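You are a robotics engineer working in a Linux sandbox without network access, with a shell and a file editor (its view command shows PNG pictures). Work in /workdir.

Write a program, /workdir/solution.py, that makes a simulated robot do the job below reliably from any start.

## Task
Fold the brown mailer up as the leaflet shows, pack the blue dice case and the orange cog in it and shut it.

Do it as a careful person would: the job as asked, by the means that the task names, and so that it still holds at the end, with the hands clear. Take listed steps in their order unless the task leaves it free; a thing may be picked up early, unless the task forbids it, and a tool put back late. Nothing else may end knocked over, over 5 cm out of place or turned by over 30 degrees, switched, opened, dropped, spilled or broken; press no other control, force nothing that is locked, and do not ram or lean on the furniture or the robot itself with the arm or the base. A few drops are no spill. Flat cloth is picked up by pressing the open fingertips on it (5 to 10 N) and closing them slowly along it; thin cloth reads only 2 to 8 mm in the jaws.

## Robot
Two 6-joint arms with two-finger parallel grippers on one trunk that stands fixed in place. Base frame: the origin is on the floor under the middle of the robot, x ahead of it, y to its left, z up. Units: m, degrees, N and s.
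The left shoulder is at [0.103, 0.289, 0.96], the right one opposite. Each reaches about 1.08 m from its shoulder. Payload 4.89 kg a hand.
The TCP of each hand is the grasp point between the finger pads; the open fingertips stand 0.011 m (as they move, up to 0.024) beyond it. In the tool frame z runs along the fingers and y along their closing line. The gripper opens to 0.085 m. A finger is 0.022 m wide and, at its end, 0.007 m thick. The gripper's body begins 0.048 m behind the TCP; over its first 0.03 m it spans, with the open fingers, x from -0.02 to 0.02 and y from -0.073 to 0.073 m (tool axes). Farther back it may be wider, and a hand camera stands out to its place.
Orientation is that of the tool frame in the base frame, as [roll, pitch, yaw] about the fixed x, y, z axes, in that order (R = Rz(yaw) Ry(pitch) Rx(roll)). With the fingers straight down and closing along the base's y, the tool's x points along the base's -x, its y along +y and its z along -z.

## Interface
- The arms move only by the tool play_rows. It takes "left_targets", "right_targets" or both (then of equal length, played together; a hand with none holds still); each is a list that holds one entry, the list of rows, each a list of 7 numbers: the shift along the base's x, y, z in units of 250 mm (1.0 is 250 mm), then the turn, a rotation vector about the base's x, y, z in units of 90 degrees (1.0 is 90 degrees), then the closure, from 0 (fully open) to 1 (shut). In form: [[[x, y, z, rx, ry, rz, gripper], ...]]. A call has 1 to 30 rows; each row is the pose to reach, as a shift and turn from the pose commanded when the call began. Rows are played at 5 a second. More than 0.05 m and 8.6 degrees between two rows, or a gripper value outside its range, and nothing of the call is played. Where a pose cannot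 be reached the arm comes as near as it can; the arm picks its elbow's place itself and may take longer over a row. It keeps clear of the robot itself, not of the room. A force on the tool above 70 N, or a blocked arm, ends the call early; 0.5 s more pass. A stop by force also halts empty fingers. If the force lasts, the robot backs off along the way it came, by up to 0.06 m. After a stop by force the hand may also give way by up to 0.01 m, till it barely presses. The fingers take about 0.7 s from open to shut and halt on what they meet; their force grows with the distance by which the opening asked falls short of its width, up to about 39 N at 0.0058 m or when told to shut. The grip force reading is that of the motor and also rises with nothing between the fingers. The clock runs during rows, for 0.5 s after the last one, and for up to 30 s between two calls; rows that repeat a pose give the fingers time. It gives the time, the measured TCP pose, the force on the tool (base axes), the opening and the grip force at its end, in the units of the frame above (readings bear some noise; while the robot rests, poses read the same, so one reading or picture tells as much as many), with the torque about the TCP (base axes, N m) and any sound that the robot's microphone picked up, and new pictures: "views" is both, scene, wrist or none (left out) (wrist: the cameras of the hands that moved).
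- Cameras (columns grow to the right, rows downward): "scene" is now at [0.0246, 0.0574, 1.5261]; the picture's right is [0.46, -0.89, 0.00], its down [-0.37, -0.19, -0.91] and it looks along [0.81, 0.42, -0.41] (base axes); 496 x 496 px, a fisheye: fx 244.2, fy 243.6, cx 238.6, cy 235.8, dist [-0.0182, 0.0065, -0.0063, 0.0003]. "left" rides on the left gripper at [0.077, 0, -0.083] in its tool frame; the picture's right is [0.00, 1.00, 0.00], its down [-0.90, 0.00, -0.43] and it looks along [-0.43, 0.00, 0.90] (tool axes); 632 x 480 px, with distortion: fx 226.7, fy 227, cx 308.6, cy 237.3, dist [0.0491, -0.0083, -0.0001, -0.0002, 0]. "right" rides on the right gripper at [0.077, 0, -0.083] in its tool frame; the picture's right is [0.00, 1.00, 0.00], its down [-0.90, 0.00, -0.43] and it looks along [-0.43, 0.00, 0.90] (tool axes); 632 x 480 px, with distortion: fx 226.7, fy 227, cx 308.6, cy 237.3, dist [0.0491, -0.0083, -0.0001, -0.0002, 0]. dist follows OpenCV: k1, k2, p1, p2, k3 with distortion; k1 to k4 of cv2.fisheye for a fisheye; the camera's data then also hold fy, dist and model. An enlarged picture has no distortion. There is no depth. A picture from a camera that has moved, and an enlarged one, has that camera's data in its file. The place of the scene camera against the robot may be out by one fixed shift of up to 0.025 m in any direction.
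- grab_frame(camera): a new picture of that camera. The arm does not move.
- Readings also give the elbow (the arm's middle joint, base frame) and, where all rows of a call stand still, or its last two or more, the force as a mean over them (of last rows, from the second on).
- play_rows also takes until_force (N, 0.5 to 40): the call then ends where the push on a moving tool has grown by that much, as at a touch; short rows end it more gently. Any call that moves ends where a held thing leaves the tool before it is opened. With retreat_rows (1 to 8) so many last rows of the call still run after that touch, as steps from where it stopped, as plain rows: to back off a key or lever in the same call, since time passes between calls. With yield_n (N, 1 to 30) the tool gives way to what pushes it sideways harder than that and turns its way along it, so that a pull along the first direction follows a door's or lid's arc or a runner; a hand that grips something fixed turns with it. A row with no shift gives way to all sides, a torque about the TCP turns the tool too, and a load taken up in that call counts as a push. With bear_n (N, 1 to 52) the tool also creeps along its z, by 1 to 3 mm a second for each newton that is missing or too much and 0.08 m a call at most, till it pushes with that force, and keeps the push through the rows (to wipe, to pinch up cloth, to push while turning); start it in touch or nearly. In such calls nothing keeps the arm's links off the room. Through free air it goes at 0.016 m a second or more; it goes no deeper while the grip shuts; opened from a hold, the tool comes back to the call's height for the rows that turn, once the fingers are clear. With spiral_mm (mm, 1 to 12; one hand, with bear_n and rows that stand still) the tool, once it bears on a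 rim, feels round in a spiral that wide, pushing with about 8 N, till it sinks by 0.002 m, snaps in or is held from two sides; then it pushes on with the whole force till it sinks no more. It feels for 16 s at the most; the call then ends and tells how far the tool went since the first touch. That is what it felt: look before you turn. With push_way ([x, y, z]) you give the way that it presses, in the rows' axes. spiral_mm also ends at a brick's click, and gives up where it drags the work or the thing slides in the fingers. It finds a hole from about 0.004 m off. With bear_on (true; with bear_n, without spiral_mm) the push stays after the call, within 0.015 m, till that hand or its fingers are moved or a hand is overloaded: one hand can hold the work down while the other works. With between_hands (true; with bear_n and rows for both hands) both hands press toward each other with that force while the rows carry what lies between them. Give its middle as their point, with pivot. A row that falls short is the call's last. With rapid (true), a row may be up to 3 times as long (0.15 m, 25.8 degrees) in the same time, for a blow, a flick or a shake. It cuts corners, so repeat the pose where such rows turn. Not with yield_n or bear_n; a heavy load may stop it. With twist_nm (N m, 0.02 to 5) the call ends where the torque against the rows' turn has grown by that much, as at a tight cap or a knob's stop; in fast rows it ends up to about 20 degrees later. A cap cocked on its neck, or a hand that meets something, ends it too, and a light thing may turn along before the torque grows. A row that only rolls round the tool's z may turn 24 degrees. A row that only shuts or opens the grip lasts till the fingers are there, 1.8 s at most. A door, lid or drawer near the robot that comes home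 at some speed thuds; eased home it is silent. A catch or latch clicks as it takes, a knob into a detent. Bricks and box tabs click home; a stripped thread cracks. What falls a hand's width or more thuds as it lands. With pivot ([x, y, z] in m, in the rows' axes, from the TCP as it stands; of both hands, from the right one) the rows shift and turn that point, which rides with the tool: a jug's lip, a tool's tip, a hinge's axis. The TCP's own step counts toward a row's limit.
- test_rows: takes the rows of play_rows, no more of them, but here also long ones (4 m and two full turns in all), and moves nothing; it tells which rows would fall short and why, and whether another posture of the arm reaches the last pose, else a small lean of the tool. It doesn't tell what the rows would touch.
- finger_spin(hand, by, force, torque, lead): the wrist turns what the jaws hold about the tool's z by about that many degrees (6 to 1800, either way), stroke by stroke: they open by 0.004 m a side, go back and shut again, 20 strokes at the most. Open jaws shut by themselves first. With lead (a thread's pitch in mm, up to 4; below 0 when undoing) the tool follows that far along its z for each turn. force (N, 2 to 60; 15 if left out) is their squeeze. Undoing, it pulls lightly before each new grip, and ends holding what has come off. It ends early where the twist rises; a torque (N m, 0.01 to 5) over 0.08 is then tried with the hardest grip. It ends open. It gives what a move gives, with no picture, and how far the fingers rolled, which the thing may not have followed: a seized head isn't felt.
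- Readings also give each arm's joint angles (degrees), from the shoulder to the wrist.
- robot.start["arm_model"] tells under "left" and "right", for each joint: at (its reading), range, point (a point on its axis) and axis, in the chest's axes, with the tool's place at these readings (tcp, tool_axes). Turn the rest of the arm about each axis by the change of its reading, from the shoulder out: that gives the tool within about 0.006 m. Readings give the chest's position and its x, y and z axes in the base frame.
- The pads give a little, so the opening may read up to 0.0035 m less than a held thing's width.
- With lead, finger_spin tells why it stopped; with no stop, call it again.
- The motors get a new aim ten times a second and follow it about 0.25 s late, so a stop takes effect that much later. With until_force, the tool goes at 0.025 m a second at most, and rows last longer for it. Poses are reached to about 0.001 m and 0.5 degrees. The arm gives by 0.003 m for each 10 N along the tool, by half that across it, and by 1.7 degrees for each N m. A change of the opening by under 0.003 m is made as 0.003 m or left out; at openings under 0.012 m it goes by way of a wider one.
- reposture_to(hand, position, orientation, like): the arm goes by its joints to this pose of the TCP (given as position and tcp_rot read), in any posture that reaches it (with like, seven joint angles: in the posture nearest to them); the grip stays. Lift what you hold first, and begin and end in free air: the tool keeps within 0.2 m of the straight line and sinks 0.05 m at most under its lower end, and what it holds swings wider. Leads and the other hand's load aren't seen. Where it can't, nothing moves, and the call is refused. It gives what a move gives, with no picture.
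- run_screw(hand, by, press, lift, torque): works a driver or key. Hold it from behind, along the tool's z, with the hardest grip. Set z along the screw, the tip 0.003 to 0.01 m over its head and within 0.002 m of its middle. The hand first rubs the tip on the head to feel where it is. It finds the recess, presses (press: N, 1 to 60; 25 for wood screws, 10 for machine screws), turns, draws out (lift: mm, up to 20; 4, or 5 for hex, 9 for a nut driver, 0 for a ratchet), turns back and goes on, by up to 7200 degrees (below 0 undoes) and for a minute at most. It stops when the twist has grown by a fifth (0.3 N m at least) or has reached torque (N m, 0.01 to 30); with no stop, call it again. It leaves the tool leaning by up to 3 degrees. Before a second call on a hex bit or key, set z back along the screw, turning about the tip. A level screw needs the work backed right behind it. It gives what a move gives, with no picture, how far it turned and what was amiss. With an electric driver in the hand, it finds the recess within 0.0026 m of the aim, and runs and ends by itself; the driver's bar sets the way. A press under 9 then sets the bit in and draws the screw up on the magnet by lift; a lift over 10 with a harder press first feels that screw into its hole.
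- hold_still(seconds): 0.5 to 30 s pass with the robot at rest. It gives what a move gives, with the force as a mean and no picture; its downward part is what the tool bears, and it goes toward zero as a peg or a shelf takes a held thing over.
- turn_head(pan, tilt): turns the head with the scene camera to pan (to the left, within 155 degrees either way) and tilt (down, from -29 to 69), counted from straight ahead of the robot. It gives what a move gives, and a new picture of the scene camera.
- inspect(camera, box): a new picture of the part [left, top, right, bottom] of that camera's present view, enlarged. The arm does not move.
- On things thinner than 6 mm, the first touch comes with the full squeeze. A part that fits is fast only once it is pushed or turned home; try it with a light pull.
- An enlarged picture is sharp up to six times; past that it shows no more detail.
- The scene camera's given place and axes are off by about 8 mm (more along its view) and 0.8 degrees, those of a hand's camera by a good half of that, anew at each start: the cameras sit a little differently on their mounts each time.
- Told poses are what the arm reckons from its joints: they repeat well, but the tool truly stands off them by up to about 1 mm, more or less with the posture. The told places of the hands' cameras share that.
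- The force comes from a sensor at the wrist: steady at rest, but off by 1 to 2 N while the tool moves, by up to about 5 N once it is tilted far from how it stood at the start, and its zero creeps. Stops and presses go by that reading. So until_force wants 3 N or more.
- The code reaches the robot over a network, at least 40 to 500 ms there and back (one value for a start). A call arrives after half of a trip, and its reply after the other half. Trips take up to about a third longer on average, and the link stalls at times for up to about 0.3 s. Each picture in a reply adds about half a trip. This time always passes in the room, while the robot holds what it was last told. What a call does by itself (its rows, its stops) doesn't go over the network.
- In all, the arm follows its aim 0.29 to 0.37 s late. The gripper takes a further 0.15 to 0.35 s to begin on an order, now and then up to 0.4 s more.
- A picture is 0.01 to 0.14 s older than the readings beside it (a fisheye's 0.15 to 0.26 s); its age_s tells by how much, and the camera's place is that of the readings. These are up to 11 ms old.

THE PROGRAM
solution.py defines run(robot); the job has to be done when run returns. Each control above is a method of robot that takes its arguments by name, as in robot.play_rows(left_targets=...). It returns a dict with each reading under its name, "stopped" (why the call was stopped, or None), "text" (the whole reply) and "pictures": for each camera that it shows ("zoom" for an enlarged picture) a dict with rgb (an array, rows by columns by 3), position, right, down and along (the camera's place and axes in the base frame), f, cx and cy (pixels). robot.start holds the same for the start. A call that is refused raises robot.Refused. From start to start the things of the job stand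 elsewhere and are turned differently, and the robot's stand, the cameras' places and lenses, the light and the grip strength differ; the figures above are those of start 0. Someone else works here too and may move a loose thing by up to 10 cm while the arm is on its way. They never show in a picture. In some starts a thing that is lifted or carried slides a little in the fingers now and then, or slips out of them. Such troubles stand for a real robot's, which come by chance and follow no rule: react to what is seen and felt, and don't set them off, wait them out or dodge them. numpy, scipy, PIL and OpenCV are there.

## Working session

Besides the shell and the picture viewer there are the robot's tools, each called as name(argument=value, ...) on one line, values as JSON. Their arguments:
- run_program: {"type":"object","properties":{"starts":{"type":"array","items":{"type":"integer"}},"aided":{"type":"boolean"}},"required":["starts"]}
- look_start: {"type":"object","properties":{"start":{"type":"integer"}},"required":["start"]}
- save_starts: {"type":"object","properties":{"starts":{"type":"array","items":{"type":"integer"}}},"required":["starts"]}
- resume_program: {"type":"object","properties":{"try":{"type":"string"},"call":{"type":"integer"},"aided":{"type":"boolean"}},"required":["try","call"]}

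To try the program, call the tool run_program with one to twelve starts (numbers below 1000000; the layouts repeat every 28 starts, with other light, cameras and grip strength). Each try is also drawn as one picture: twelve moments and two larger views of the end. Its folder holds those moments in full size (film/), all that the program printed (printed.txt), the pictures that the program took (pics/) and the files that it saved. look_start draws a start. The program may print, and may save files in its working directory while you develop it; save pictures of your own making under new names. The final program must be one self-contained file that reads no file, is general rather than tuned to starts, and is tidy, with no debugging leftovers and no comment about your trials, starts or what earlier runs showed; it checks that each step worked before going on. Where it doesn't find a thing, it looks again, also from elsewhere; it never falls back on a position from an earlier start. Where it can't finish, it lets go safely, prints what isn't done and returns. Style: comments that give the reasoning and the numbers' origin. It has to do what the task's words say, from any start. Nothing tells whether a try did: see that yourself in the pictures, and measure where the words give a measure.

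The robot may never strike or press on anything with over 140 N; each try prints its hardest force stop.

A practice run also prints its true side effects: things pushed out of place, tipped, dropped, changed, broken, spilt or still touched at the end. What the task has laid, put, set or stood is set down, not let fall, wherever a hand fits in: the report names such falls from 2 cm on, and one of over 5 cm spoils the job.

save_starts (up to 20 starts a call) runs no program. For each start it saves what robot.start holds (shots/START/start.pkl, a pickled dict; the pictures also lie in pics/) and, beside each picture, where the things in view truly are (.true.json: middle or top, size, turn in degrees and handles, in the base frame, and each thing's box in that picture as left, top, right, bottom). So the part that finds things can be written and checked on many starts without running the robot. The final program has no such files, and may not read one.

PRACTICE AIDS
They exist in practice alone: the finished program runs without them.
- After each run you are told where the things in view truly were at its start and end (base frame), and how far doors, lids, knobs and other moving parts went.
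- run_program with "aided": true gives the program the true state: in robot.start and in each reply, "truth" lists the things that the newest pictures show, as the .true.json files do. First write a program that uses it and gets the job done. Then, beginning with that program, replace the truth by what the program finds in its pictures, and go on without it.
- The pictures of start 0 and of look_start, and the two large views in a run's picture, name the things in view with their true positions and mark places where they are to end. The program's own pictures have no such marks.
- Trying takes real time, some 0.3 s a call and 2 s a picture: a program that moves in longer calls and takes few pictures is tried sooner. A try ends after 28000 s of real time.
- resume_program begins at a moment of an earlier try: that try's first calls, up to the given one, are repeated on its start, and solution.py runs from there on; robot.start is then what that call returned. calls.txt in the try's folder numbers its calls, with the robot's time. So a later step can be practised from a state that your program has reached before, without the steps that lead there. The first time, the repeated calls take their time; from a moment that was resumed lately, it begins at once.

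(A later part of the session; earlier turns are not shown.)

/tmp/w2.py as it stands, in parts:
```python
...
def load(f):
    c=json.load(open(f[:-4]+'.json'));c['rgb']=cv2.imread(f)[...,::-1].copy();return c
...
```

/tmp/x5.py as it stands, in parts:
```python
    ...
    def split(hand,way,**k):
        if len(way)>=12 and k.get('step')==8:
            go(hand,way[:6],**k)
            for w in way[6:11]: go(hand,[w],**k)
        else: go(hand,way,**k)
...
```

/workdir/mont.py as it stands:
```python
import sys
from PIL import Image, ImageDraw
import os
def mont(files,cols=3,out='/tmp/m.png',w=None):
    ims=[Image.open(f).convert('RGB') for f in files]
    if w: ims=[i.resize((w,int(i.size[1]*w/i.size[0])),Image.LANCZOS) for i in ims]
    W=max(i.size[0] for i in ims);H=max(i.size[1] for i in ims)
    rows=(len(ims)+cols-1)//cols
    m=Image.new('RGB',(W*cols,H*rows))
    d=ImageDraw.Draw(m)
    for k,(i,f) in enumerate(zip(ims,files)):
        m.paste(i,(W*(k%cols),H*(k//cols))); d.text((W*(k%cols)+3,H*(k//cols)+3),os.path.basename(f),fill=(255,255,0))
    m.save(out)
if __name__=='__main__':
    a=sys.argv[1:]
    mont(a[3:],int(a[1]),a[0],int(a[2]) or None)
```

View /workdir/runs/050_start119/film.png

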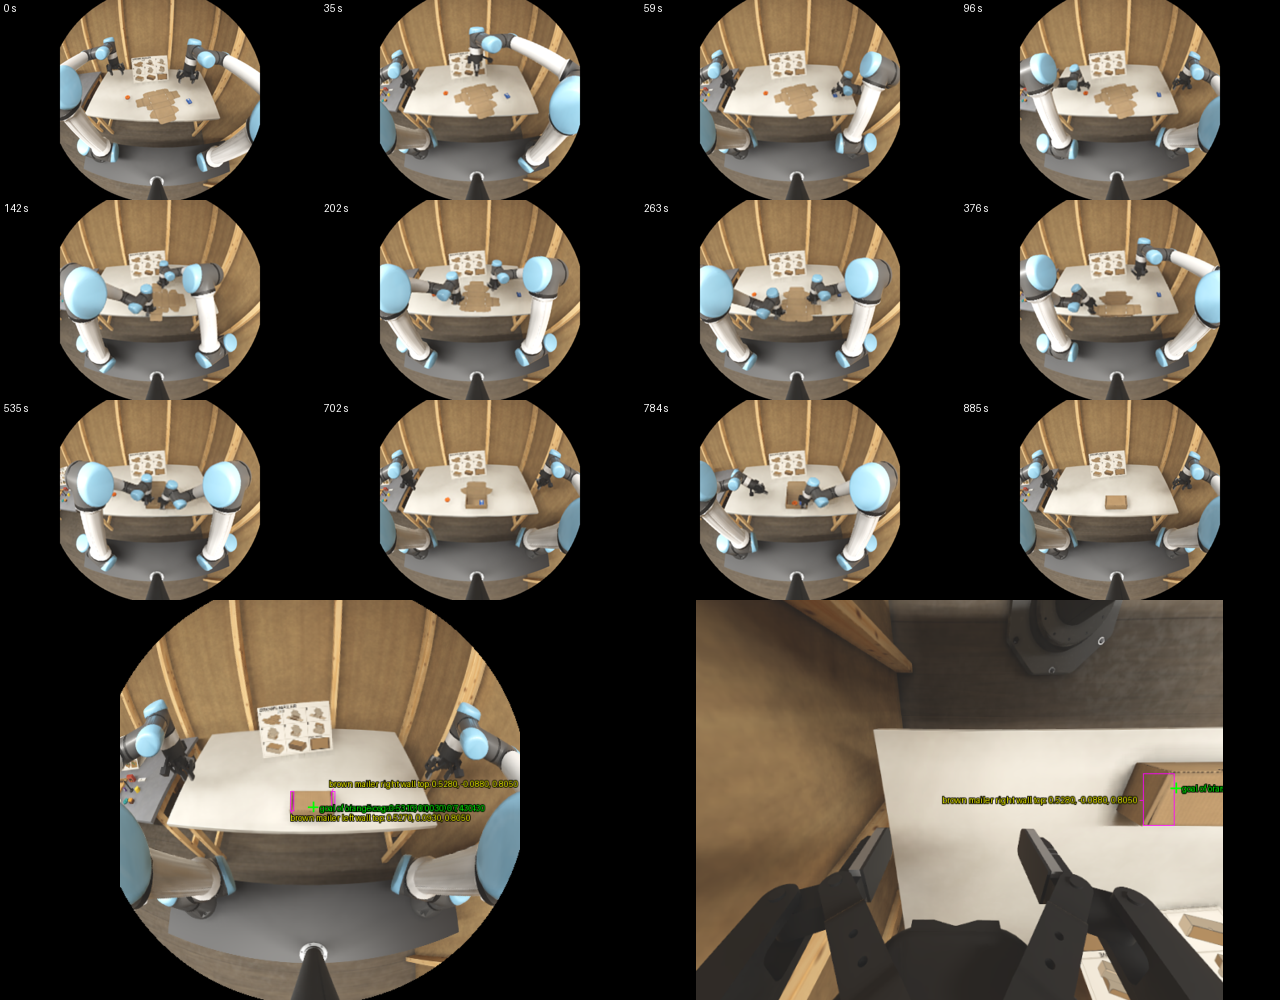

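```bash
cd /workdir; sed -n 660,990p solution.py
```

```text
    def can_reach(self, ways):
        targets = {}
        for hand, to in ways.items():
            tcp, start = self.frame * to.tcp, self.aim[hand]
            targets[hand + '_targets'] = [[[
                *((tcp.origin - start.origin) / 250).tolist(),
                *((tcp.turn * start.turn.inv()).as_rotvec() / (np.pi / 2)).tolist(), 1.0]]]
        return 'fall short' not in self.robot.test_rows(**targets)['text']


def attempts(count, failure):
    """Yields so many times, then gives up."""
    yield from range(count)
    raise Trouble(failure)


# ---------------------------------------------------------- finding the blank

def seen_blank(view, guess):
    """The flat blank near a guess, tilted and raised as the camera's error makes it seem."""
    return fit_mailer(view, FLAT_BLANK, search_mailer(view, FLAT_BLANK, guess), may_tilt=True)


def look_down(rig, hand):
    """Two looks at the blank with the wrist turned opposite ways: (tool, picture, pose) each."""
    across = rig.table.inv()(rig.frame.origin)[0]
    rig.mount[hand] = Pose()
    looks = []
    for camera in (FRONT - 90, FRONT + 90):
        spot = (across / 2, 140, 330)
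        way = [rig.base_to(rig.table, spot, turn, 0) for turn in (DOWN, lean(camera=camera))]
        rig.go(hand, way if looks else way[1:], step=45)
        view = rig.hand_view(hand)
        looks.append((rig.measured(hand), view.picture, seen_blank(view, rig.frame)))
    rig.stand_aside([hand])
    return looks


def calibrate(rig):
    """Measure the blank and the table's edge, and take the error out of all cameras.

    A hand camera's error turns with the wrist, so it drops out of the mean of two opposite
    looks. Returns False unless both hands and the head agree on the blank.
    """
    looks = {hand: look_down(rig, hand) for hand in HANDS}
    if not all(seen for hand in HANDS for _, _, seen in looks[hand]):
        return False
    left, right = (one[2].toward(other[2], 0.5) for one, other in looks.values())
    middle = left.toward(right, 0.5)
    blank = level(*middle.origin[:2], middle.yaw, rig.table.origin[2])
    rig.frame = blank
    by_head = seen_blank(rig.mailer_view(330), blank)
    if (by_head is None or np.linalg.norm((left.origin - right.origin)[:2]) > 6
            or not by_head.near(blank, 60, 4)):
        return False

    # From above the table's edge is a clean line; the head also sees its front face.
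    edges_seen = []
    for hand in HANDS:
        mounts = []
        for tool, picture, seen in looks[hand]:
            bias = seen * blank.inv()
            mounts.append(tool.inv() * bias * tool)
            edges_seen.append(find_table(View(picture, bias), blank.origin[2]))
        rig.mount[hand] = mounts[0].toward(mounts[1], 0.5)
    edges_seen = sorted(filter(None, edges_seen), key=lambda edge: edge.origin[0])
    if len(edges_seen) < 2 or not edges_seen[0].near(edges_seen[-1], 8, 2):
        return False
    rig.table = edges_seen[0].toward(edges_seen[-1], 0.5)
    rig.bias = rig.bias * by_head * blank.inv()
    return True


def survey(rig):
    """Find the table and the blank: roughly with the head, then with the hands' cameras."""
    for attempt in attempts(4, 'the flat mailer is not to be seen'):
        rig.stand_aside()
        view = rig.head_view(level(0, 0, FRONT, TABLE_HEIGHT)(
            plane((-560 - 60 * attempt, 0, 560 + 60 * attempt), (230, 1150), 0)))
        rig.table = find_table(view, rig.table.origin[2]) or rig.table
        rig.frame = search_mailer(view, FLAT_BLANK, rig.table * level(0, 260), 340,
                                  range(0, 360, 4))
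        if calibrate(rig):
            return


# ------------------------------------------------------- carrying the two things

GRIP_HEIGHT = 7.0   # of the fingertips over a thing's base: the pads cover its upper 11 mm
GRIP_LEAN = 10      # toward the camera; in the box this keeps the hand off the upright lid
SQUEEZE = 6.0       # asked opening below the width; 5.8 mm gives the full force


def seek(rig, thing):
    """Find a thing on the table: with the head, else with the hands from several places."""
    xs, ys = np.arange(-700.0, 700, 2), np.arange(-10.0, 700, 2)
    pose = find_thing(rig.table_view(), thing, rig.table, xs, ys)
    if pose is None:
        rig.stand_aside()
        pose = find_thing(rig.table_view(), thing, rig.table, xs, ys)
    for across in (400, 130):
        for hand in HANDS:
            if pose is None:
                spot = (SIDE[hand] * across, 190, 320)
                rig.go(hand, [rig.base_to(rig.table, spot, DOWN, OPEN)], step=45)
                pose = find_thing(rig.hand_view(hand), thing, rig.table, xs, ys)
                rig.stand_aside([hand])
    if pose is None:
        raise Trouble(f'{thing.name} is not to be seen')
    return pose


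def grip_pose(rig, thing, pose):
    """The frame of a grip, in which the jaws close along X and the camera is toward -Y."""
    swing = 0 if thing.round else wrap(pose.yaw - rig.table.yaw + 90, 180)
    return Pose(pose.origin, about('z', rig.table.yaw + swing))


def holding(rig, hand, thing):
    """The pads give, so a held thing reads up to 3.5 mm narrow; empty jaws read 6 less."""
    return thing.width - 4.8 < rig.width(hand) < thing.width + 4


def grip_lean(rig, hand, grip):
    """The least lean that reaches a grip; each degree adds 4 mm to the arm's reach."""
    for angle in (GRIP_LEAN, 18, 26):
        turn = lean(FRONT, angle)
        if rig.can_reach({hand: rig.base_to(grip, (0, 10, 115), turn, OPEN)}):
            break
    return turn


def pick(rig, thing):
    """Take a thing off the table. Returns the hand that holds it, and its lean."""
    span = np.arange(-170.0, 170)
    for _ in attempts(5, f'{thing.name} could not be picked up'):
        grip = grip_pose(rig, thing, seek(rig, thing))
        hand = 'right' if rig.table.inv()(grip.origin)[0] > 0 else 'left'
        # Look again from just above, till the thing is seen right under the hand.
        for _ in range(4):
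            turn = grip_lean(rig, hand, grip)
            over = rig.base_to(grip, (0, -10, 75), turn, OPEN)
            rig.go(hand, [over.shifted(0, 0, 40), over], step=45)
            pose = find_thing(rig.hand_view(hand), thing, grip, span, span)
            if pose is None:
                break
            before, grip = grip, grip_pose(rig, thing, pose)
            if grip.near(before, 15, 15):
                break
        if pose is not None:
            down = rig.base_to(grip, (0, 0, GRIP_HEIGHT), turn, OPEN)
            rig.go(hand, [down.shifted(0, 0, 30)])
            if not rig.go(hand, [down], step=5, until_force=8):
                rig.go(hand, [To(gap=thing.width - SQUEEZE)] + pause(0.8))
                if holding(rig, hand, thing):
                    return hand, turn
        let_go(rig, hand, OPEN)
        rig.stand_aside([hand])


def let_go(rig, hand, gap, rise=90):
    """Open the jaws and go straight up."""
    rig.go(hand, [To(gap=gap)] + pause(0.8))
    rig.go(hand, [rig.aimed_at(hand).shifted(0, 0, rise)])


def carry(rig, hand, thing, way):
    """Returns whether the thing is still in the jaws afterwards."""
    return not rig.go(hand, way, step=25, carrying=True) and holding(rig, hand, thing)


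def set_down(rig, hand, place):
    """Lower by feel, since the thing may have slid in the jaws. Returns whether it landed."""
    return bool(rig.go(hand, [place.shifted(0, 0, -8)], step=3, until_force=5, carrying=True))


def clear_space(rig):
    """Put the two things out where neither the blank nor a leaning hand will come."""
    for _ in attempts(14, 'no room could be made for the folding'):
        rig.locate(FLAT_BLANK)
        outline = (rig.table.inv() * rig.frame)(silhouette(FLAT_BLANK, np.zeros(3))[0])
        # A hand that leans 50 degrees at a strip's end is low out to 380 mm.
        limit = {side: max(410, (side * outline[:, 0]).max() + 30) for side in (-1, 1)}
        places = {thing: rig.table.inv()(seek(rig, thing).origin) for thing in (CASE, COG)}
        sides = {thing: 1 if place[0] > 0 else -1 for thing, place in places.items()}
        in_way = [thing for thing in places if abs(places[thing][0]) < limit[sides[thing]]]
        if not in_way:
            return
        thing = in_way[0]
        other = places[COG if thing is CASE else CASE]
        across = sides[thing] * (limit[sides[thing]] + 35)
        depth = next(y for y in (230, 90, 370) if np.hypot(other[0] - across, other[1] - y) > 130)
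        hand, turn = pick(rig, thing)
        found_at = rig.aimed_at(hand)
        spot = rig.base_to(rig.table, (across, depth, GRIP_HEIGHT), turn, None)
        # It stays low, but has to pass over the other thing if that is on its side.
        lift = 28 if sides[CASE] == sides[COG] else 12
        for place in (spot, found_at):      # back again if there is no table under the spot
            way = [To((*rig.aimed_at(hand).tip[:2], GRIP_HEIGHT + lift)), place.shifted(0, 0, lift)]
            if not carry(rig, hand, thing, way) or set_down(rig, hand, place):
                break
        let_go(rig, hand, OPEN)
        rig.stand_aside([hand])


# ---------------------------------------------------------- turning the blank

DIAGONAL = np.degrees(np.arctan2(NOTCH[1], NOTCH[0]))
MAX_SKEW = 90 - DIAGONAL    # of the line between the hands; a half turn then takes two grips
NOTCH_ROOM = 13.0   # between a fingertip that comes down and the card
AT_EDGE = 57.0      # from the table's edge to the floor's middle: the front wall overhangs
WORK_DEPTH = 117.0  # the same once the long walls stand: everything rests on the table


def turning_spot(rig, angle):
    """Near the table's edge, so that the lid sweeps no farther in than 440 mm, but with
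    both fingertips over the table."""
    return rig.table * level(0, np.interp(abs(angle), (0, 90, 180), (156, 172, 205)), angle)


def notch_tips(rig, slant, swing):
    """For each hand, a function (clearance, z) that puts its tip in a notch of the blank.

    slant = 1 or -1 chooses the diagonal. The tips are square to the blank, and turned
    so that the wrists stay near their middle while the blank turns by `swing`.
    """
    angle = wrap(rig.frame.yaw - rig.table.yaw)
    turn = lean(camera=FRONT - 90 * round((angle + swing / 2) / 90))
    size = vec(bulge(turn, (1, 0, 0)), bulge(turn, (0, 1, 0)))
    right_end = np.sign(cos(angle + slant * DIAGONAL))

    def tip(signs):
        return lambda clearance, z: To((*signs * (NOTCH + size + clearance), z), turn, 0)

    return {hand: tip(SIDE[hand] * right_end * vec(1, slant)) for hand in HANDS}


def slide_blank(rig, tips, path):
    """Catch the blank between two fingertips in opposite notches, and move it along.

    Pressing on it would slip, but this holds it by its shape, and also centres it.
    """
    def both(clearance, heights, **options):
        rig.go_both({hand: [tips[hand](clearance, heights[hand])] for hand in HANDS}, **options)

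    both(NOTCH_ROOM, dict.fromkeys(HANDS, 9))
    touch = {}
    for hand in HANDS:
        if rig.go(hand, [tips[hand](NOTCH_ROOM, -7)], step=3, until_force=5):
            touch[hand] = rig.at(hand).tip[2]
    if not touch:
        raise Trouble('the table is not felt beside the blank')
    # The tips brush the table, so that they can't ride up on the card. One that is out
    # past the table's edge stays just above it.
    table = min(touch.values())
    depth = {hand: min(touch.get(hand, np.inf), table + 1.3) + rig.skim for hand in HANDS}
    # They close along X first, or one could catch at the step in the strip's edge.
    for clearance in (NOTCH_ROOM, (2, NOTCH_ROOM), 0.4):
        both(clearance, depth, step=6)
    grip = {hand: tips[hand](0.4, depth[hand]) for hand in HANDS}
    ways = {hand: [rig.base_to(pose, grip[hand].tip, grip[hand].turn, 0) for pose in path]
            for hand in HANDS}
    if rig.go_both(ways, step=14, until_force=15):
        rig.skim = 0.3      # the rubber has dug in; from now on it runs just clear
    middle = rig.frame(np.mean([rig.aimed_at(hand).tip for hand in HANDS], axis=0))
    swing = rig.aimed_at('left').turn * grip['left'].turn.inv()
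    rig.table.origin[2] += np.mean([min(z, table + 1.3) for z in touch.values()])
    rig.frame = level(*middle[:2], rig.frame.yaw + Pose(turn=swing).yaw, rig.table.origin[2])
    both(5, dict.fromkeys(HANDS, 1))
    both(8, dict.fromkeys(HANDS, 60))


def hover(rig, tips):
    """Bring the tips over the notches. Returns whether the blank has stayed meanwhile."""
    rig.go_both({hand: [tips[hand](NOTCH_ROOM, z) for z in (110, 60)] for hand in HANDS}, step=45)
    expected = rig.frame
    rig.locate(FLAT_BLANK)
    return rig.frame.near(expected, 8, 3)


def turn_once(rig):
    """One grip's worth of turning toward the robot."""
    angle = wrap(rig.frame.yaw - rig.table.yaw)
    way = -1 if angle > 0 else 1
    choices = []
    for slant in (1, -1):
        skew = wrap(angle + slant * DIAGONAL, 180)
        if abs(skew) < MAX_SKEW + 4:
            swing = way * np.clip(MAX_SKEW - way * skew, 0, abs(angle))
            choices.append((-round(abs(swing)), abs(skew), slant, swing))
    for _, _, slant, swing in sorted(choices):
        tips = notch_tips(rig, slant, swing)
        if rig.can_reach({hand: tips[hand](NOTCH_ROOM + 8, 60) for hand in HANDS}):
            break
    else:
        raise Trouble('the blank is out of reach')
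    if hover(rig, tips):
        slide_blank(rig, tips, [turning_spot(rig, angle + swing * share)
                                for share in np.linspace(0, 1, 2 + int(abs(swing) / 6))])


def square_up(rig):
    """Turn the blank with its front wall to the robot, and calibrate once more on it there."""
    for _ in attempts(10, 'the blank could not be turned'):
        turn_once(rig)
        rig.stand_aside()
        rig.locate(FLAT_BLANK)
        if rig.frame.near(turning_spot(rig, 0), 15, 4) and calibrate(rig):
            return


def push_to_edge(rig, depth):
    """Slide the flat blank out till the front wall's crease lies over the table's edge."""
    for _ in attempts(7, 'the blank could not be slid to the edge'):
        rig.locate(FLAT_BLANK)
        across = rig.table.inv()(rig.frame.origin)[0]
        # The crease's ends, 90 mm out, shift by 3 mm for 2 degrees.
        if abs(across) < 20 and rig.frame.near(rig.table * level(across, depth), 3, 2):
            return
        tips = notch_tips(rig, 1, 0)
        if hover(rig, tips):
            slide_blank(rig, tips, [rig.table * level(0, depth)])
        rig.stand_aside()
# ------------------------------------------------------- the front and back walls

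FRONT_WALL, BACK_WALL = -1, 1       # the sign of Y
LEADING_EDGE = (FINGER_HALF_WIDTH, 0, 0)    # of the fingertips, on the camera's side
TRAILING_EDGE = (-FINGER_HALF_WIDTH, 0, 0)


def wall_point(wall, x, angle, radius, inward=0.0):
```

```bash
cd /workdir; sed -n 1378,1674p solution.py
```

```text
CARRY_HEIGHT = 88.0     # of the fingertips: what they hold clears the walls by 15 mm
ROOM_X = 76.0       # the lid's wings come down at 78 mm
ROOM_Y = 46.0       # and its tuck at 49 mm


def look_inside(rig, hand, thing):
    """The pose of a thing in the mailer, in the mailer's frame; None if neither this hand nor
    the other sees it there. The camera stands over the middle, where the walls hide nothing;
    only shut jaws fit before the lid."""
    for eye in (hand, OTHER[hand]):
        side = SIDE[eye]
        rig.go(eye, [To(gap=0)] + pause(0.6)
               + [To((-side * 60, -12, 125), lean(camera=90 - 90 * side))], step=45)
        pose = find_thing(rig.hand_view(eye), thing, rig.frame,
                          np.arange(-95.0, 95), np.arange(-60.0, 60), CARD)
        if pose is None or eye != hand:
            rig.stand_aside([eye])
        if pose is not None:
            return rig.frame.inv() * pose
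    return None


def give_way(rig, thing):
    """If a thing has dropped beside the mailer, slide that off to let the open jaws in."""
    rig.locate_raised()
    x, y, _ = rig.frame.inv()(seek(rig, thing).origin)
    if abs(x) < 180 and abs(y) < 130:
        hand = 'left' if x > 0 else 'right'
        hold(rig, hand, height=38, move_to=rig.frame * level(x - np.copysign(200, x), 0))
        release(rig, hand)
        rig.stand_aside()


def lower_into(rig, hand, thing, x):
    """Take the held thing over the wall and down on the floor, unless it slips out first."""
    side = SIDE[hand]
    # It is carried low, and rises over the wall only at the end.
    way = [rig.aimed_at(hand).shifted(0, 0, 15)]
    for _ in attempts(3, f'{thing.name} does not go down into the mailer'):
        beside = To((side * 210, HAND_Y, 22), lean(FRONT, GRIP_LEAN))
        if not carry(rig, hand, thing, way + [beside]):
            return
        rig.locate_raised(hand)
        way = [To((side * 170, HAND_Y, CARRY_HEIGHT))]
        if not carry(rig, hand, thing, way + [To((x, HAND_Y, CARRY_HEIGHT))]):
            return
        # It may have slid in the jaws.
        held = find_thing(rig.hand_view(hand), thing, rig.frame, np.arange(-95.0, 95),
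                          np.arange(-70.0, 60), CARRY_HEIGHT - GRIP_HEIGHT)
        slid = 0 if held is None else rig.frame.inv()(held.origin)[1] - HAND_Y
        place = To((x, HAND_Y + np.clip(-slid, -8, 6), CARD + GRIP_HEIGHT))
        above = To((*place.tip[:2], CARRY_HEIGHT))
        stop = rig.go(hand, [above, place.shifted(0, 0, 25)], step=5, until_force=8, carrying=True)
        if stop == 'slip' or (stop is None and set_down(rig, hand, place)):
            return
        way.insert(0, above)


def put_in(rig, thing, x):
    """Set a thing down in the mailer, at X = x. Returns the hand and where the thing lies."""
    for _ in attempts(8, f'{thing.name} could not be put in'):
        give_way(rig, thing)
        hand, _ = pick(rig, thing)
        lower_into(rig, hand, thing, x)
        let_go(rig, hand, thing.width + 6, rise=max(0, 110 - rig.at(hand).tip[2]))
        pose = look_inside(rig, hand, thing)
        if pose is not None:
            return hand, pose


def half_extent(thing, pose):
    """Half of what a thing takes up along the mailer's X and Y."""
    if thing.round:
        return vec(thing.length, thing.width) / 2
    c, s = abs(cos(pose.yaw)), abs(sin(pose.yaw))
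    return vec(thing.length * c + thing.width * s, thing.length * s + thing.width * c) / 2


def stow(rig, hand, thing, pose, side, slack):
    """Draw a thing along the floor, with a fingertip on its top, till it lies clear of where
    the wings and the tuck will come and within `slack` of the end `side`."""
    for _ in attempts(5, f'{thing.name} could not be moved into place in the mailer'):
        (x, y, _), (half_x, half_y) = pose.origin, half_extent(thing, pose)
        if abs(x) + half_x < ROOM_X < side * x + half_x + slack and y - half_y > -ROOM_Y:
            rig.stand_aside([hand])
            return
        # The shut gripper fits within 48 mm of the middle.
        reachable = ((-48, -14), (48, 4))
        start = np.clip((x, y), *reachable)
        end = np.clip(start + (side * (ROOM_X - 6 - half_x) - x, -y), *reachable)
        on_top = To((*start, CARD + thing.height), lean(FRONT, GRIP_LEAN), 0)
        rig.go(hand, [on_top.shifted(0, 0, 90), on_top.shifted(0, 0, 40)])
        if rig.go(hand, [on_top.shifted(0, 0, -6)], step=4, until_force=5):
            rig.go(hand, [rig.aimed_at(hand).shifted(*(end - start), 0)], step=4, bear_n=5,
                   push_way=[0, 0, -1])
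        rig.come_free(hand, [To((*rig.at(hand).tip[:2], 110))])
        rig.stand_aside([hand])
        rig.locate_raised()
        pose = look_inside(rig, hand, thing)
        if pose is None:
            raise Trouble(f'{thing.name} is no longer to be seen in the mailer')


def pack(rig):
    """The open gripper fits only near the box's middle. So the case is put there and drawn
    to an end, which makes room for the cog."""
    hand, pose = put_in(rig, CASE, 0)
    side = np.sign(pose.origin[0]) if abs(pose.origin[0]) > 10 else SIDE[hand]
    stow(rig, hand, CASE, pose, side, slack=11)
    # The case now begins at least 25 mm from the middle; this leaves the open finger room.
    hand, pose = put_in(rig, COG, -side * 17)
    stow(rig, hand, COG, pose, -side, slack=2 * ROOM_X)


# -------------------------------------------------------------------- the lid

LID_HINGE = vec(0, WALL_Y, CARD / 2 + WALL_HEIGHT)


def fold_wing(rig, hand):
    """Sweep a wing of the upright lid in to 168 degrees, after which it rests at about 90."""
    side = SIDE[hand]

    def on_wing(angle, clear=0):
        outward = vec(side * sin(angle), cos(angle), 0)
        along = vec(side * cos(angle), -sin(angle), 0)
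        turn = lean_by(side, 45, np.interp(angle, (0, 40, 120, 160), (12, 0, 0, -8)))
        off = CARD / 2 + clear + bulge(turn, outward)
        return To(vec(side * WING_X, WALL_Y, 90) + 30 * along + off * outward, turn, 0)

    start = on_wing(0, 10)
    rig.go(hand, [To((side * 200, 40, 150), start.turn, 0), start.shifted(side * 70, 0, 30), start],
           step=45)
    rig.go(hand, [on_wing(angle) for angle in (*range(0, 91, 15), *range(100, 169, 17))]
           + pause(3.6), step=12)
    rig.go(hand, [on_wing(angle) for angle in (140, 115, 90, 70)]
           + [on_wing(70).shifted(side * 70, 0, 50), To((side * 230, -20, 170))], step=20)


def fold_wings(rig):
    """Fold both wings in. They wait till now, as they would bar the way of the packing hand."""
    for hand in HANDS:
        holder = OTHER[hand]
        rig.locate_raised()
        hold(rig, holder, height=38, move_to=rig.table * level(0, WORK_DEPTH))
        xs, zs = np.meshgrid(SIDE[hand] * np.arange(108.0, 128, 3), np.arange(112.0, 140, 3))
        for _ in attempts(3, f'the {hand} wing of the lid could not be folded'):
            rig.locate_raised(holder)
            fold_wing(rig, hand)
            if rig.sees_through(np.stack([xs, np.full(xs.shape, WALL_Y), zs], axis=-1)):
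                break
        release(rig, holder)


def lid_point(lid, radius):
    """On the outside of the lid, which is `lid` degrees from upright."""
    return LID_HINGE + (0, CARD / 2 * cos(lid) - radius * sin(lid),
                        CARD / 2 * sin(lid) + radius * cos(lid))


def tuck_point(lid, tuck, radius):
    """On the outside of the tuck, which is bent `tuck` degrees against the lid."""
    crease = LID_HINGE + (0, -LID_LENGTH * sin(lid), LID_LENGTH * cos(lid))
    return crease + lid_point(lid + tuck, radius) - LID_HINGE


def hold_end(rig, hand):
    """Stand one finger on a side wall's top, out of the lid's way."""
    side, gap = SIDE[hand], 30
    on_top = To((side * 91, 5, 72), lean_by(side, 42, 0), gap, by=(0, side * gap / 2, 0))
    rig.go(hand, [on_top.shifted(side * 30, 0, 48), on_top], step=45)
    rig.bear_down(hand, 30)


def crease_tuck(rig, hand):
    """A push on the tuck's face would only tip the lid. A push down on its rim buckles the
    crease instead. The jaws stand askew, to meet the rim over 35 mm of Y. Returns whether
    the tuck went down under them: it pushes back with about 4 N."""
    side = SIDE[hand]

    def on_rim(lid, tuck, above=0):
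        return To(tuck_point(lid, tuck, TUCK_LENGTH) + (0, 0, above),
                  lean(camera=FRONT + side * 30), 20)

    rig.go(hand, [To((side * 170, 20, 250), on_rim(0, 0).turn, 20), on_rim(0, 0, 25),
                  on_rim(0, 0, 4)], step=45)
    rig.go(hand, [on_rim(0, 0, -3), on_rim(4, 1.5, -3.5), on_rim(8, 4, -3.5)], step=5)
    rig.go(hand, [on_rim(10, 10, -8), on_rim(11, 20, -7), on_rim(12, 35, -5)], step=4)
    rig.go(hand, [on_rim(13, 50, -3), on_rim(14, 65, -3), on_rim(15, 76, -3)] + pause(2.4), step=8)
    loaded = rig.force(hand)
    rig.go(hand, [on_rim(10, 60), on_rim(5, 35, 10), on_rim(3, 30, 25)] + pause(0.6), step=15)
    return (loaded - rig.force(hand))[2] > 1.5


def close_lid(rig, hand):
    """The open jaws straddle lid and tuck, and so set both angles: the tuck has to be bent
    past 105 degrees when its rim passes the front wall. The rear finger presses the lid home."""
    gap, radius = 62, 34

    def jaws(point, forward, finger):
        """The front (-1) or the rear (1) pad's lower edge on a point."""
        return To(point - finger * gap / 2 * vec(0, cos(forward), sin(forward)),
                  lean(FRONT, forward, 90 - 90 * SIDE[hand]), gap)

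    def astride(lid, tuck):
        if lid + tuck < 90:     # the tuck still points up, so the tip's front edge touches
            return jaws(tuck_point(lid, tuck, radius + FINGER_THICKNESS)
                        + (0, FINGER_THICKNESS, 0), 0, -1)
        # The lean at which the rear finger just meets the lid.
        depth = radius * sin(tuck) + CARD / 2 * (1 - cos(tuck))
        return jaws(tuck_point(lid, tuck, radius),
                    max(0, lid - np.degrees(np.arccos(depth / gap))), -1)

    def on_lid(lid, at=58):
        return jaws(lid_point(lid, at), 11, 1)

    start = astride(2, 45)
    rig.go(hand, [start.shifted(0, 0, 45), start.shifted(0, 0, 12), start], step=12)
    # Pairs of the lid's and the tuck's angle. The rim passes the wall with the lid at 58.
    stages = ((10, 50), (15, 60), (17, 72), (18, 85), (20, 100), (35, 110), (48, 114), (54, 116),
              (60, 116), (64, 114), (68, 111))
    rig.go(hand, [astride(*stage) for stage in stages] + pause(0.4), step=8)
    # The tuck is in. Sliding forward takes the front finger out over the front wall.
    rig.go(hand, [on_lid(70, 48), on_lid(72)], step=5)
    # The lid lags the finger by about 4 degrees, so it is sent past level.
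    rig.go(hand, [on_lid(lid) for lid in (77, 82, 86, 90, 93, 96)] + pause(2), step=4)
    rig.go(hand, [on_lid(80), on_lid(80).shifted(0, 0, 70), To((SIDE[hand] * 230, -20, 200))])


def lid_is_down(rig, hand):
    """Seen along the box, a lid that is up by 8 degrees, or a tuck that has come down
    outside, shows where there should be bare table."""
    side, toward_end = SIDE[hand], 90 - 90 * SIDE[hand]
    rig.go(hand, [To((side * 150, -40, 160), lean(toward_end, 30, toward_end), OPEN)], step=45)
    view = rig.hand_view(hand)
    over_lid = plane(-side * np.arange(74.0, 83, 2), np.arange(-46.0, -30, 2), 80)
    before_wall = plane(np.arange(-20.0, 20, 4), np.arange(-74.0, -66, 2), 22)
    return all(is_card(view.colours(rig.frame(spot))).mean() < 0.3
               for spot in (over_lid, before_wall))


def shut(rig):
    """Fold the wings and the tuck, and bring the lid down with the tuck inside the front wall."""
    fold_wings(rig)
    rig.locate_raised()
    hold_end(rig, 'left')
    for _ in attempts(3, 'the tuck could not be creased'):
        rig.locate_raised('left')
        if crease_tuck(rig, 'right'):
            break
        rig.stand_aside(['right'])
    close_lid(rig, 'right')
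    leaving = rig.at('left')
    rig.come_free('left', [leaving.shifted(0, 0, 10), leaving.shifted(-60, 0, 80)])
    rig.stand_aside(['left'])
    rig.locate_raised()
    if not lid_is_down(rig, 'right'):
        raise Trouble('the lid does not stay shut')


# -------------------------------------------------------------------- the job

def fold(rig):
    survey(rig)
    clear_space(rig)
    square_up(rig)
    start_long_walls(rig)
    set_long_walls(rig)
    fold_ears(rig)
    fold_sides(rig)


def withdraw(rig):
    """Set down or let go of whatever is held, and take both hands clear."""
    for hand in HANDS:
        rig.aim[hand] = rig.measured(hand)
        if any(holding(rig, hand, thing) for thing in (CASE, COG)):
            set_down(rig, hand, To((*rig.at(hand).tip[:2], GRIP_HEIGHT)))
        let_go(rig, hand, min(OPEN, rig.width(hand) + 12), rise=60)
    rig.stand_aside()


def run(robot):
    rig = Rig(robot)
    to_do = [('folding the mailer', fold), ('packing it', pack), ('shutting it', shut)]
    try:
        while to_do:
            to_do[0][1](rig)
            to_do.pop(0)
        rig.stand_aside()
        print('The mailer is folded, packed and shut.')
    except (Trouble, robot.Refused) as trouble:
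        print(f'Stopped, because {trouble}. Not done: {", ".join(name for name, _ in to_do)}.')
        try:
            withdraw(rig)
        except (Trouble, robot.Refused) as trouble:
            print(f'The hands could not be taken clear: {trouble}.')
```

```bash
cd /workdir; ls runs/050_start119/pics | head -20; cat $(ls runs/050_start119/pics/*_right.json | sed -n 5p); echo; python3 - <<'E'
import glob,re
for d in sorted(glob.glob('runs/050_*')):
    L=[l.split() for l in open(d+'/calls.txt')]
    tr=[(int(l[0]),float(l[1])) for l in L if l[3]=='test_rows']
    print(d[-3:], [f'{t:.0f}' for _,t in tr])
E
```

```text
000_left.json
000_left.png
000_right.json
000_right.png
000_scene.json
000_scene.png
001_scene.json
001_scene.png
003_zoom.json
003_zoom.png
007_left.json
007_left.png
011_left.json
011_left.png
017_right.json
017_right.png
021_right.json
021_right.png
024_zoom.json
024_zoom.png
{"position": [0.5337, -0.4115, 0.8951], "right": [-0.1898, 0.9818, -0.001], "down": [0.8005, 0.1554, 0.5789], "along": [0.5686, 0.1091, -0.8154], "f": 226.7, "cx": 308.6, "cy": 237.3, "fy": 227.0, "dist": [0.0491, -0.0083, -0.0001, -0.0002, 0], "model": "radial", "age_s": 0.028}
112 ['34', '56', '83', '455', '512']
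113 ['40', '63', '84', '112', '137', '524', '585']
114 ['44', '69', '88', '115', '522', '589']
115 ['40', '64', '86', '466', '527']
116 ['45', '72', '98', '508', '574']
117 ['40', '66', '90', '477', '540']
118 ['38', '59', '75', '95', '126', '511', '570']
119 ['44', '66', '91', '115', '150', '176', '607', '674', '714']
120 ['43', '67', '92', '121', '533', '595']
121 ['36', '50', '71', '91', '113', '475', '531']
122 ['36', '57', '78', '101', '463', '518']
123 ['35', '57', '82', '108', '463', '520', '534']
```

```bash
cd /workdir; python3 - <<'E'
import glob,re,json,os
for d in sorted(glob.glob('runs/050_*')):
    rows=[]
    for f in sorted(glob.glob(d+'/pics/*_left.json')+glob.glob(d+'/pics/*_right.json'), key=lambda s:os.path.basename(s)):
        j=json.load(open(f))
        if 'position' not in j: continue
        a=j['along']; p=j['position']
        if -0.83<a[2]<-0.60 and a[0]>0.35:
            rows.append((os.path.basename(f)[:-5],p))
    zs=sorted(p[2] for _,p in rows)
    print(d[-3:], ' '.join(f"{n}({p[0]:.2f},{p[1]:.2f},{p[2]:.3f})" for n,p in rows))
E
```

```text
112 032_right(0.78,-0.29,0.895) 244_right(0.68,-0.45,0.895) 253_right(0.58,0.00,0.919) 279_left(0.75,0.45,0.894) 287_left(0.58,0.02,0.917)
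113 033_right(0.67,-0.23,0.895) 053_left(0.46,0.33,0.894) 279_right(0.49,-0.45,0.895) 287_right(0.38,0.00,0.919) 313_left(0.49,0.44,0.893) 321_left(0.38,0.02,0.917)
114 033_right(0.56,-0.31,0.895) 053_left(0.72,0.31,0.894) 067_left(0.77,0.37,0.894) 258_right(0.64,-0.44,0.895) 267_right(0.53,0.00,0.919) 293_left(0.64,0.44,0.893) 301_left(0.53,0.02,0.918)
115 033_right(0.70,-0.20,0.895) 053_left(0.62,0.38,0.893) 246_right(0.59,-0.44,0.895) 255_right(0.48,0.00,0.919) 281_left(0.59,0.44,0.894) 289_left(0.48,0.02,0.918)
116 033_right(0.77,-0.25,0.895) 053_left(0.55,0.32,0.893) 246_right(0.64,-0.44,0.894) 255_right(0.53,0.00,0.919) 281_left(0.64,0.44,0.893) 289_left(0.53,0.02,0.917)
117 033_right(0.70,-0.30,0.895) 054_left(0.72,0.23,0.894) 246_right(0.59,-0.44,0.895) 255_right(0.48,0.00,0.920) 281_left(0.59,0.44,0.893) 289_left(0.48,0.02,0.918)
118 032_right(0.55,-0.34,0.895) 051_left(0.49,0.33,0.894) 064_left(0.57,0.33,0.895) 272_right(0.59,-0.44,0.895) 281_right(0.48,-0.00,0.920) 306_left(0.59,0.44,0.893) 315_left(0.48,0.02,0.917)
119 033_right(0.53,-0.34,0.894) 052_right(0.53,-0.41,0.895) 072_left(0.56,0.31,0.894) 305_right(0.54,-0.44,0.895) 313_right(0.44,0.00,0.920) 339_left(0.54,0.44,0.894) 361_left(0.47,0.28,0.894) 369_left(0.43,0.02,0.918)
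120 033_right(0.59,-0.45,0.894) 053_left(0.45,0.12,0.894) 277_right(0.49,-0.44,0.895) 286_right(0.38,0.00,0.919) 311_left(0.49,0.44,0.893) 320_left(0.38,0.02,0.917)
121 063_left(0.45,0.28,0.894) 271_right(0.53,-0.45,0.894) 280_right(0.43,0.00,0.919) 305_left(0.54,0.44,0.893) 314_left(0.43,0.02,0.916)
122 032_right(0.83,-0.26,0.895) 051_left(0.77,0.29,0.894) 261_right(0.69,-0.44,0.895) 270_right(0.58,0.00,0.920) 295_left(0.69,0.44,0.894) 304_left(0.59,0.02,0.917)
123 032_left(0.71,0.21,0.894) 260_right(0.51,-0.55,0.894) 269_right(0.38,0.00,0.919) 294_left(0.49,0.45,0.894) 306_left(0.53,0.48,0.894) 314_left(0.38,0.02,0.917)
```

```bash
cd /workdir/runs; sed -n 20,75p 050_start119/calls.txt | tr '\n' ';'; echo; echo; sed -n 290,325p 050_start119/calls.txt | tr '\n' ';'; echo; echo; sed -n 40,75p 050_start114/calls.txt | tr '\n' ';'; echo; echo; sed -n 40,75p 050_start118/calls.txt | tr '\n' ';'; echo; echo; sed -n 250,285p 050_start123/calls.txt | tr '\n' ';'; cd ..; python3 mont.py /tmp/m.png 4 320 runs/050_start119/pics/{033_right,052_right,339_left,361_left}.png runs/050_start114/pics/{053_left,067_left}.png runs/050_start118/pics/{051_left,064_left}.png runs/050_start123/pics/{294_left,306_left}.png
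```

```text
20 42.1 s inspect;21 42.7 s inspect;22 43.3 s inspect;23 43.9 s test_rows;24 46.8 s play_rows;25 48.2 s hold_still;26 48.6 s grab_frame;27 50.1 s play_rows;28 52.6 s play_rows;29 54.6 s play_rows;30 56.6 s play_rows;31 59.3 s play_rows;32 60.9 s play_rows;33 63.3 s play_rows;34 63.7 s inspect;35 64.3 s inspect;36 64.9 s inspect;37 65.5 s inspect;38 66.1 s test_rows;39 69.0 s play_rows;40 70.4 s hold_still;41 70.8 s grab_frame;42 72.4 s play_rows;43 74.9 s play_rows;44 77.0 s play_rows;45 79.0 s play_rows;46 81.2 s play_rows;47 84.1 s play_rows;48 85.8 s play_rows;49 88.2 s play_rows;50 88.6 s inspect;51 89.2 s inspect;52 89.9 s inspect;53 90.5 s inspect;54 91.1 s test_rows;55 94.2 s play_rows;56 95.5 s hold_still;57 95.9 s grab_frame;58 97.6 s play_rows;59 99.8 s play_rows;60 101.8 s play_rows;61 104.2 s play_rows;62 106.5 s play_rows;63 109.1 s play_rows;64 110.8 s play_rows;65 113.2 s play_rows;66 113.6 s inspect;67 114.1 s inspect;68 114.7 s inspect;69 115.3 s test_rows;70 119.4 s play_rows;71 119.8 s inspect;72 121.4 s play_rows;73 123.4 s play_rows;74 125.4 s play_rows;75 126.8 s play_rows;

290 676.4 s play_rows;291 677.7 s hold_still;292 678.1 s grab_frame;293 679.7 s play_rows;294 681.9 s play_rows;295 684.0 s play_rows;296 687.5 s play_rows;297 690.0 s play_rows;298 691.6 s play_rows;299 696.0 s play_rows;300 697.4 s hold_still;301 697.7 s grab_frame;302 701.8 s play_rows;303 706.5 s play_rows;304 707.8 s hold_still;305 708.3 s grab_frame;306 712.3 s play_rows;307 712.7 s inspect;308 713.3 s inspect;309 713.9 s inspect;310 714.5 s test_rows;311 717.6 s play_rows;312 719.0 s hold_still;313 719.3 s grab_frame;314 721.0 s play_rows;315 723.2 s play_rows;316 725.2 s play_rows;317 727.4 s play_rows;318 727.8 s inspect;319 731.6 s play_rows;320 733.0 s hold_still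;321 733.4 s grab_frame;322 737.0 s play_rows;323 740.2 s play_rows;324 742.6 s play_rows;325 744.4 s play_rows;

40 72.6 s play_rows;41 73.9 s hold_still;42 74.3 s grab_frame;43 75.9 s play_rows;44 78.1 s play_rows;45 80.1 s play_rows;46 82.8 s play_rows;47 84.4 s play_rows;48 87.6 s play_rows;49 87.9 s inspect;50 88.5 s test_rows;51 92.4 s play_rows;52 93.8 s hold_still;53 94.1 s grab_frame;54 95.8 s play_rows;55 98.2 s play_rows;56 100.9 s play_rows;57 103.5 s play_rows;58 105.8 s play_rows;59 108.4 s play_rows;60 110.0 s play_rows;61 112.9 s play_rows;62 113.2 s inspect;63 113.8 s inspect;64 114.4 s inspect;65 114.9 s test_rows;66 119.0 s play_rows;67 119.3 s inspect;68 120.9 s play_rows;69 123.0 s play_rows;70 125.0 s play_rows;71 126.3 s play_rows;72 127.7 s play_rows;73 129.4 s play_rows;74 137.2 s play_rows;75 138.5 s play_rows;

40 61.6 s play_rows;41 62.8 s hold_still;42 62.9 s grab_frame;43 64.2 s play_rows;44 66.5 s play_rows;45 68.3 s play_rows;46 70.7 s play_rows;47 72.2 s play_rows;48 74.4 s play_rows;49 74.5 s inspect;50 74.8 s test_rows;51 77.6 s play_rows;52 78.8 s hold_still;53 78.9 s grab_frame;54 80.2 s play_rows;55 82.3 s play_rows;56 84.1 s play_rows;57 86.2 s play_rows;58 88.2 s play_rows;59 90.6 s play_rows;60 92.0 s play_rows;61 94.5 s play_rows;62 94.6 s inspect;63 94.8 s inspect;64 95.1 s inspect;65 95.3 s test_rows;66 100.0 s play_rows;67 100.1 s inspect;68 101.5 s play_rows;69 103.3 s play_rows;70 105.2 s play_rows;71 106.3 s play_rows;72 107.5 s play_rows;73 109.0 s play_rows;74 119.2 s play_rows;75 120.2 s play_rows;

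250 523.1 s hold_still;251 523.2 s grab_frame;252 524.4 s play_rows;253 526.5 s play_rows;254 528.2 s play_rows;255 530.5 s play_rows;256 531.8 s play_rows;257 533.9 s play_rows;258 534.0 s inspect;259 534.1 s test_rows;260 536.6 s play_rows;261 537.7 s hold_still;262 537.8 s grab_frame;263 539.0 s play_rows;264 541.1 s play_rows;265 543.4 s play_rows;266 547.1 s play_rows;267 547.2 s inspect;268 550.4 s play_rows;269 551.4 s hold_still;270 551.5 s grab_frame;271 554.7 s play_rows;272 557.6 s play_rows;273 559.7 s play_rows;274 561.2 s play_rows;275 565.4 s play_rows;276 566.4 s hold_still;277 566.5 s grab_frame;278 570.1 s play_rows;279 570.2 s inspect;280 575.1 s play_rows;281 577.0 s play_rows;282 578.0 s play_rows;283 580.1 s play_rows;284 580.1 s inspect;285 583.7 s play_rows;
```

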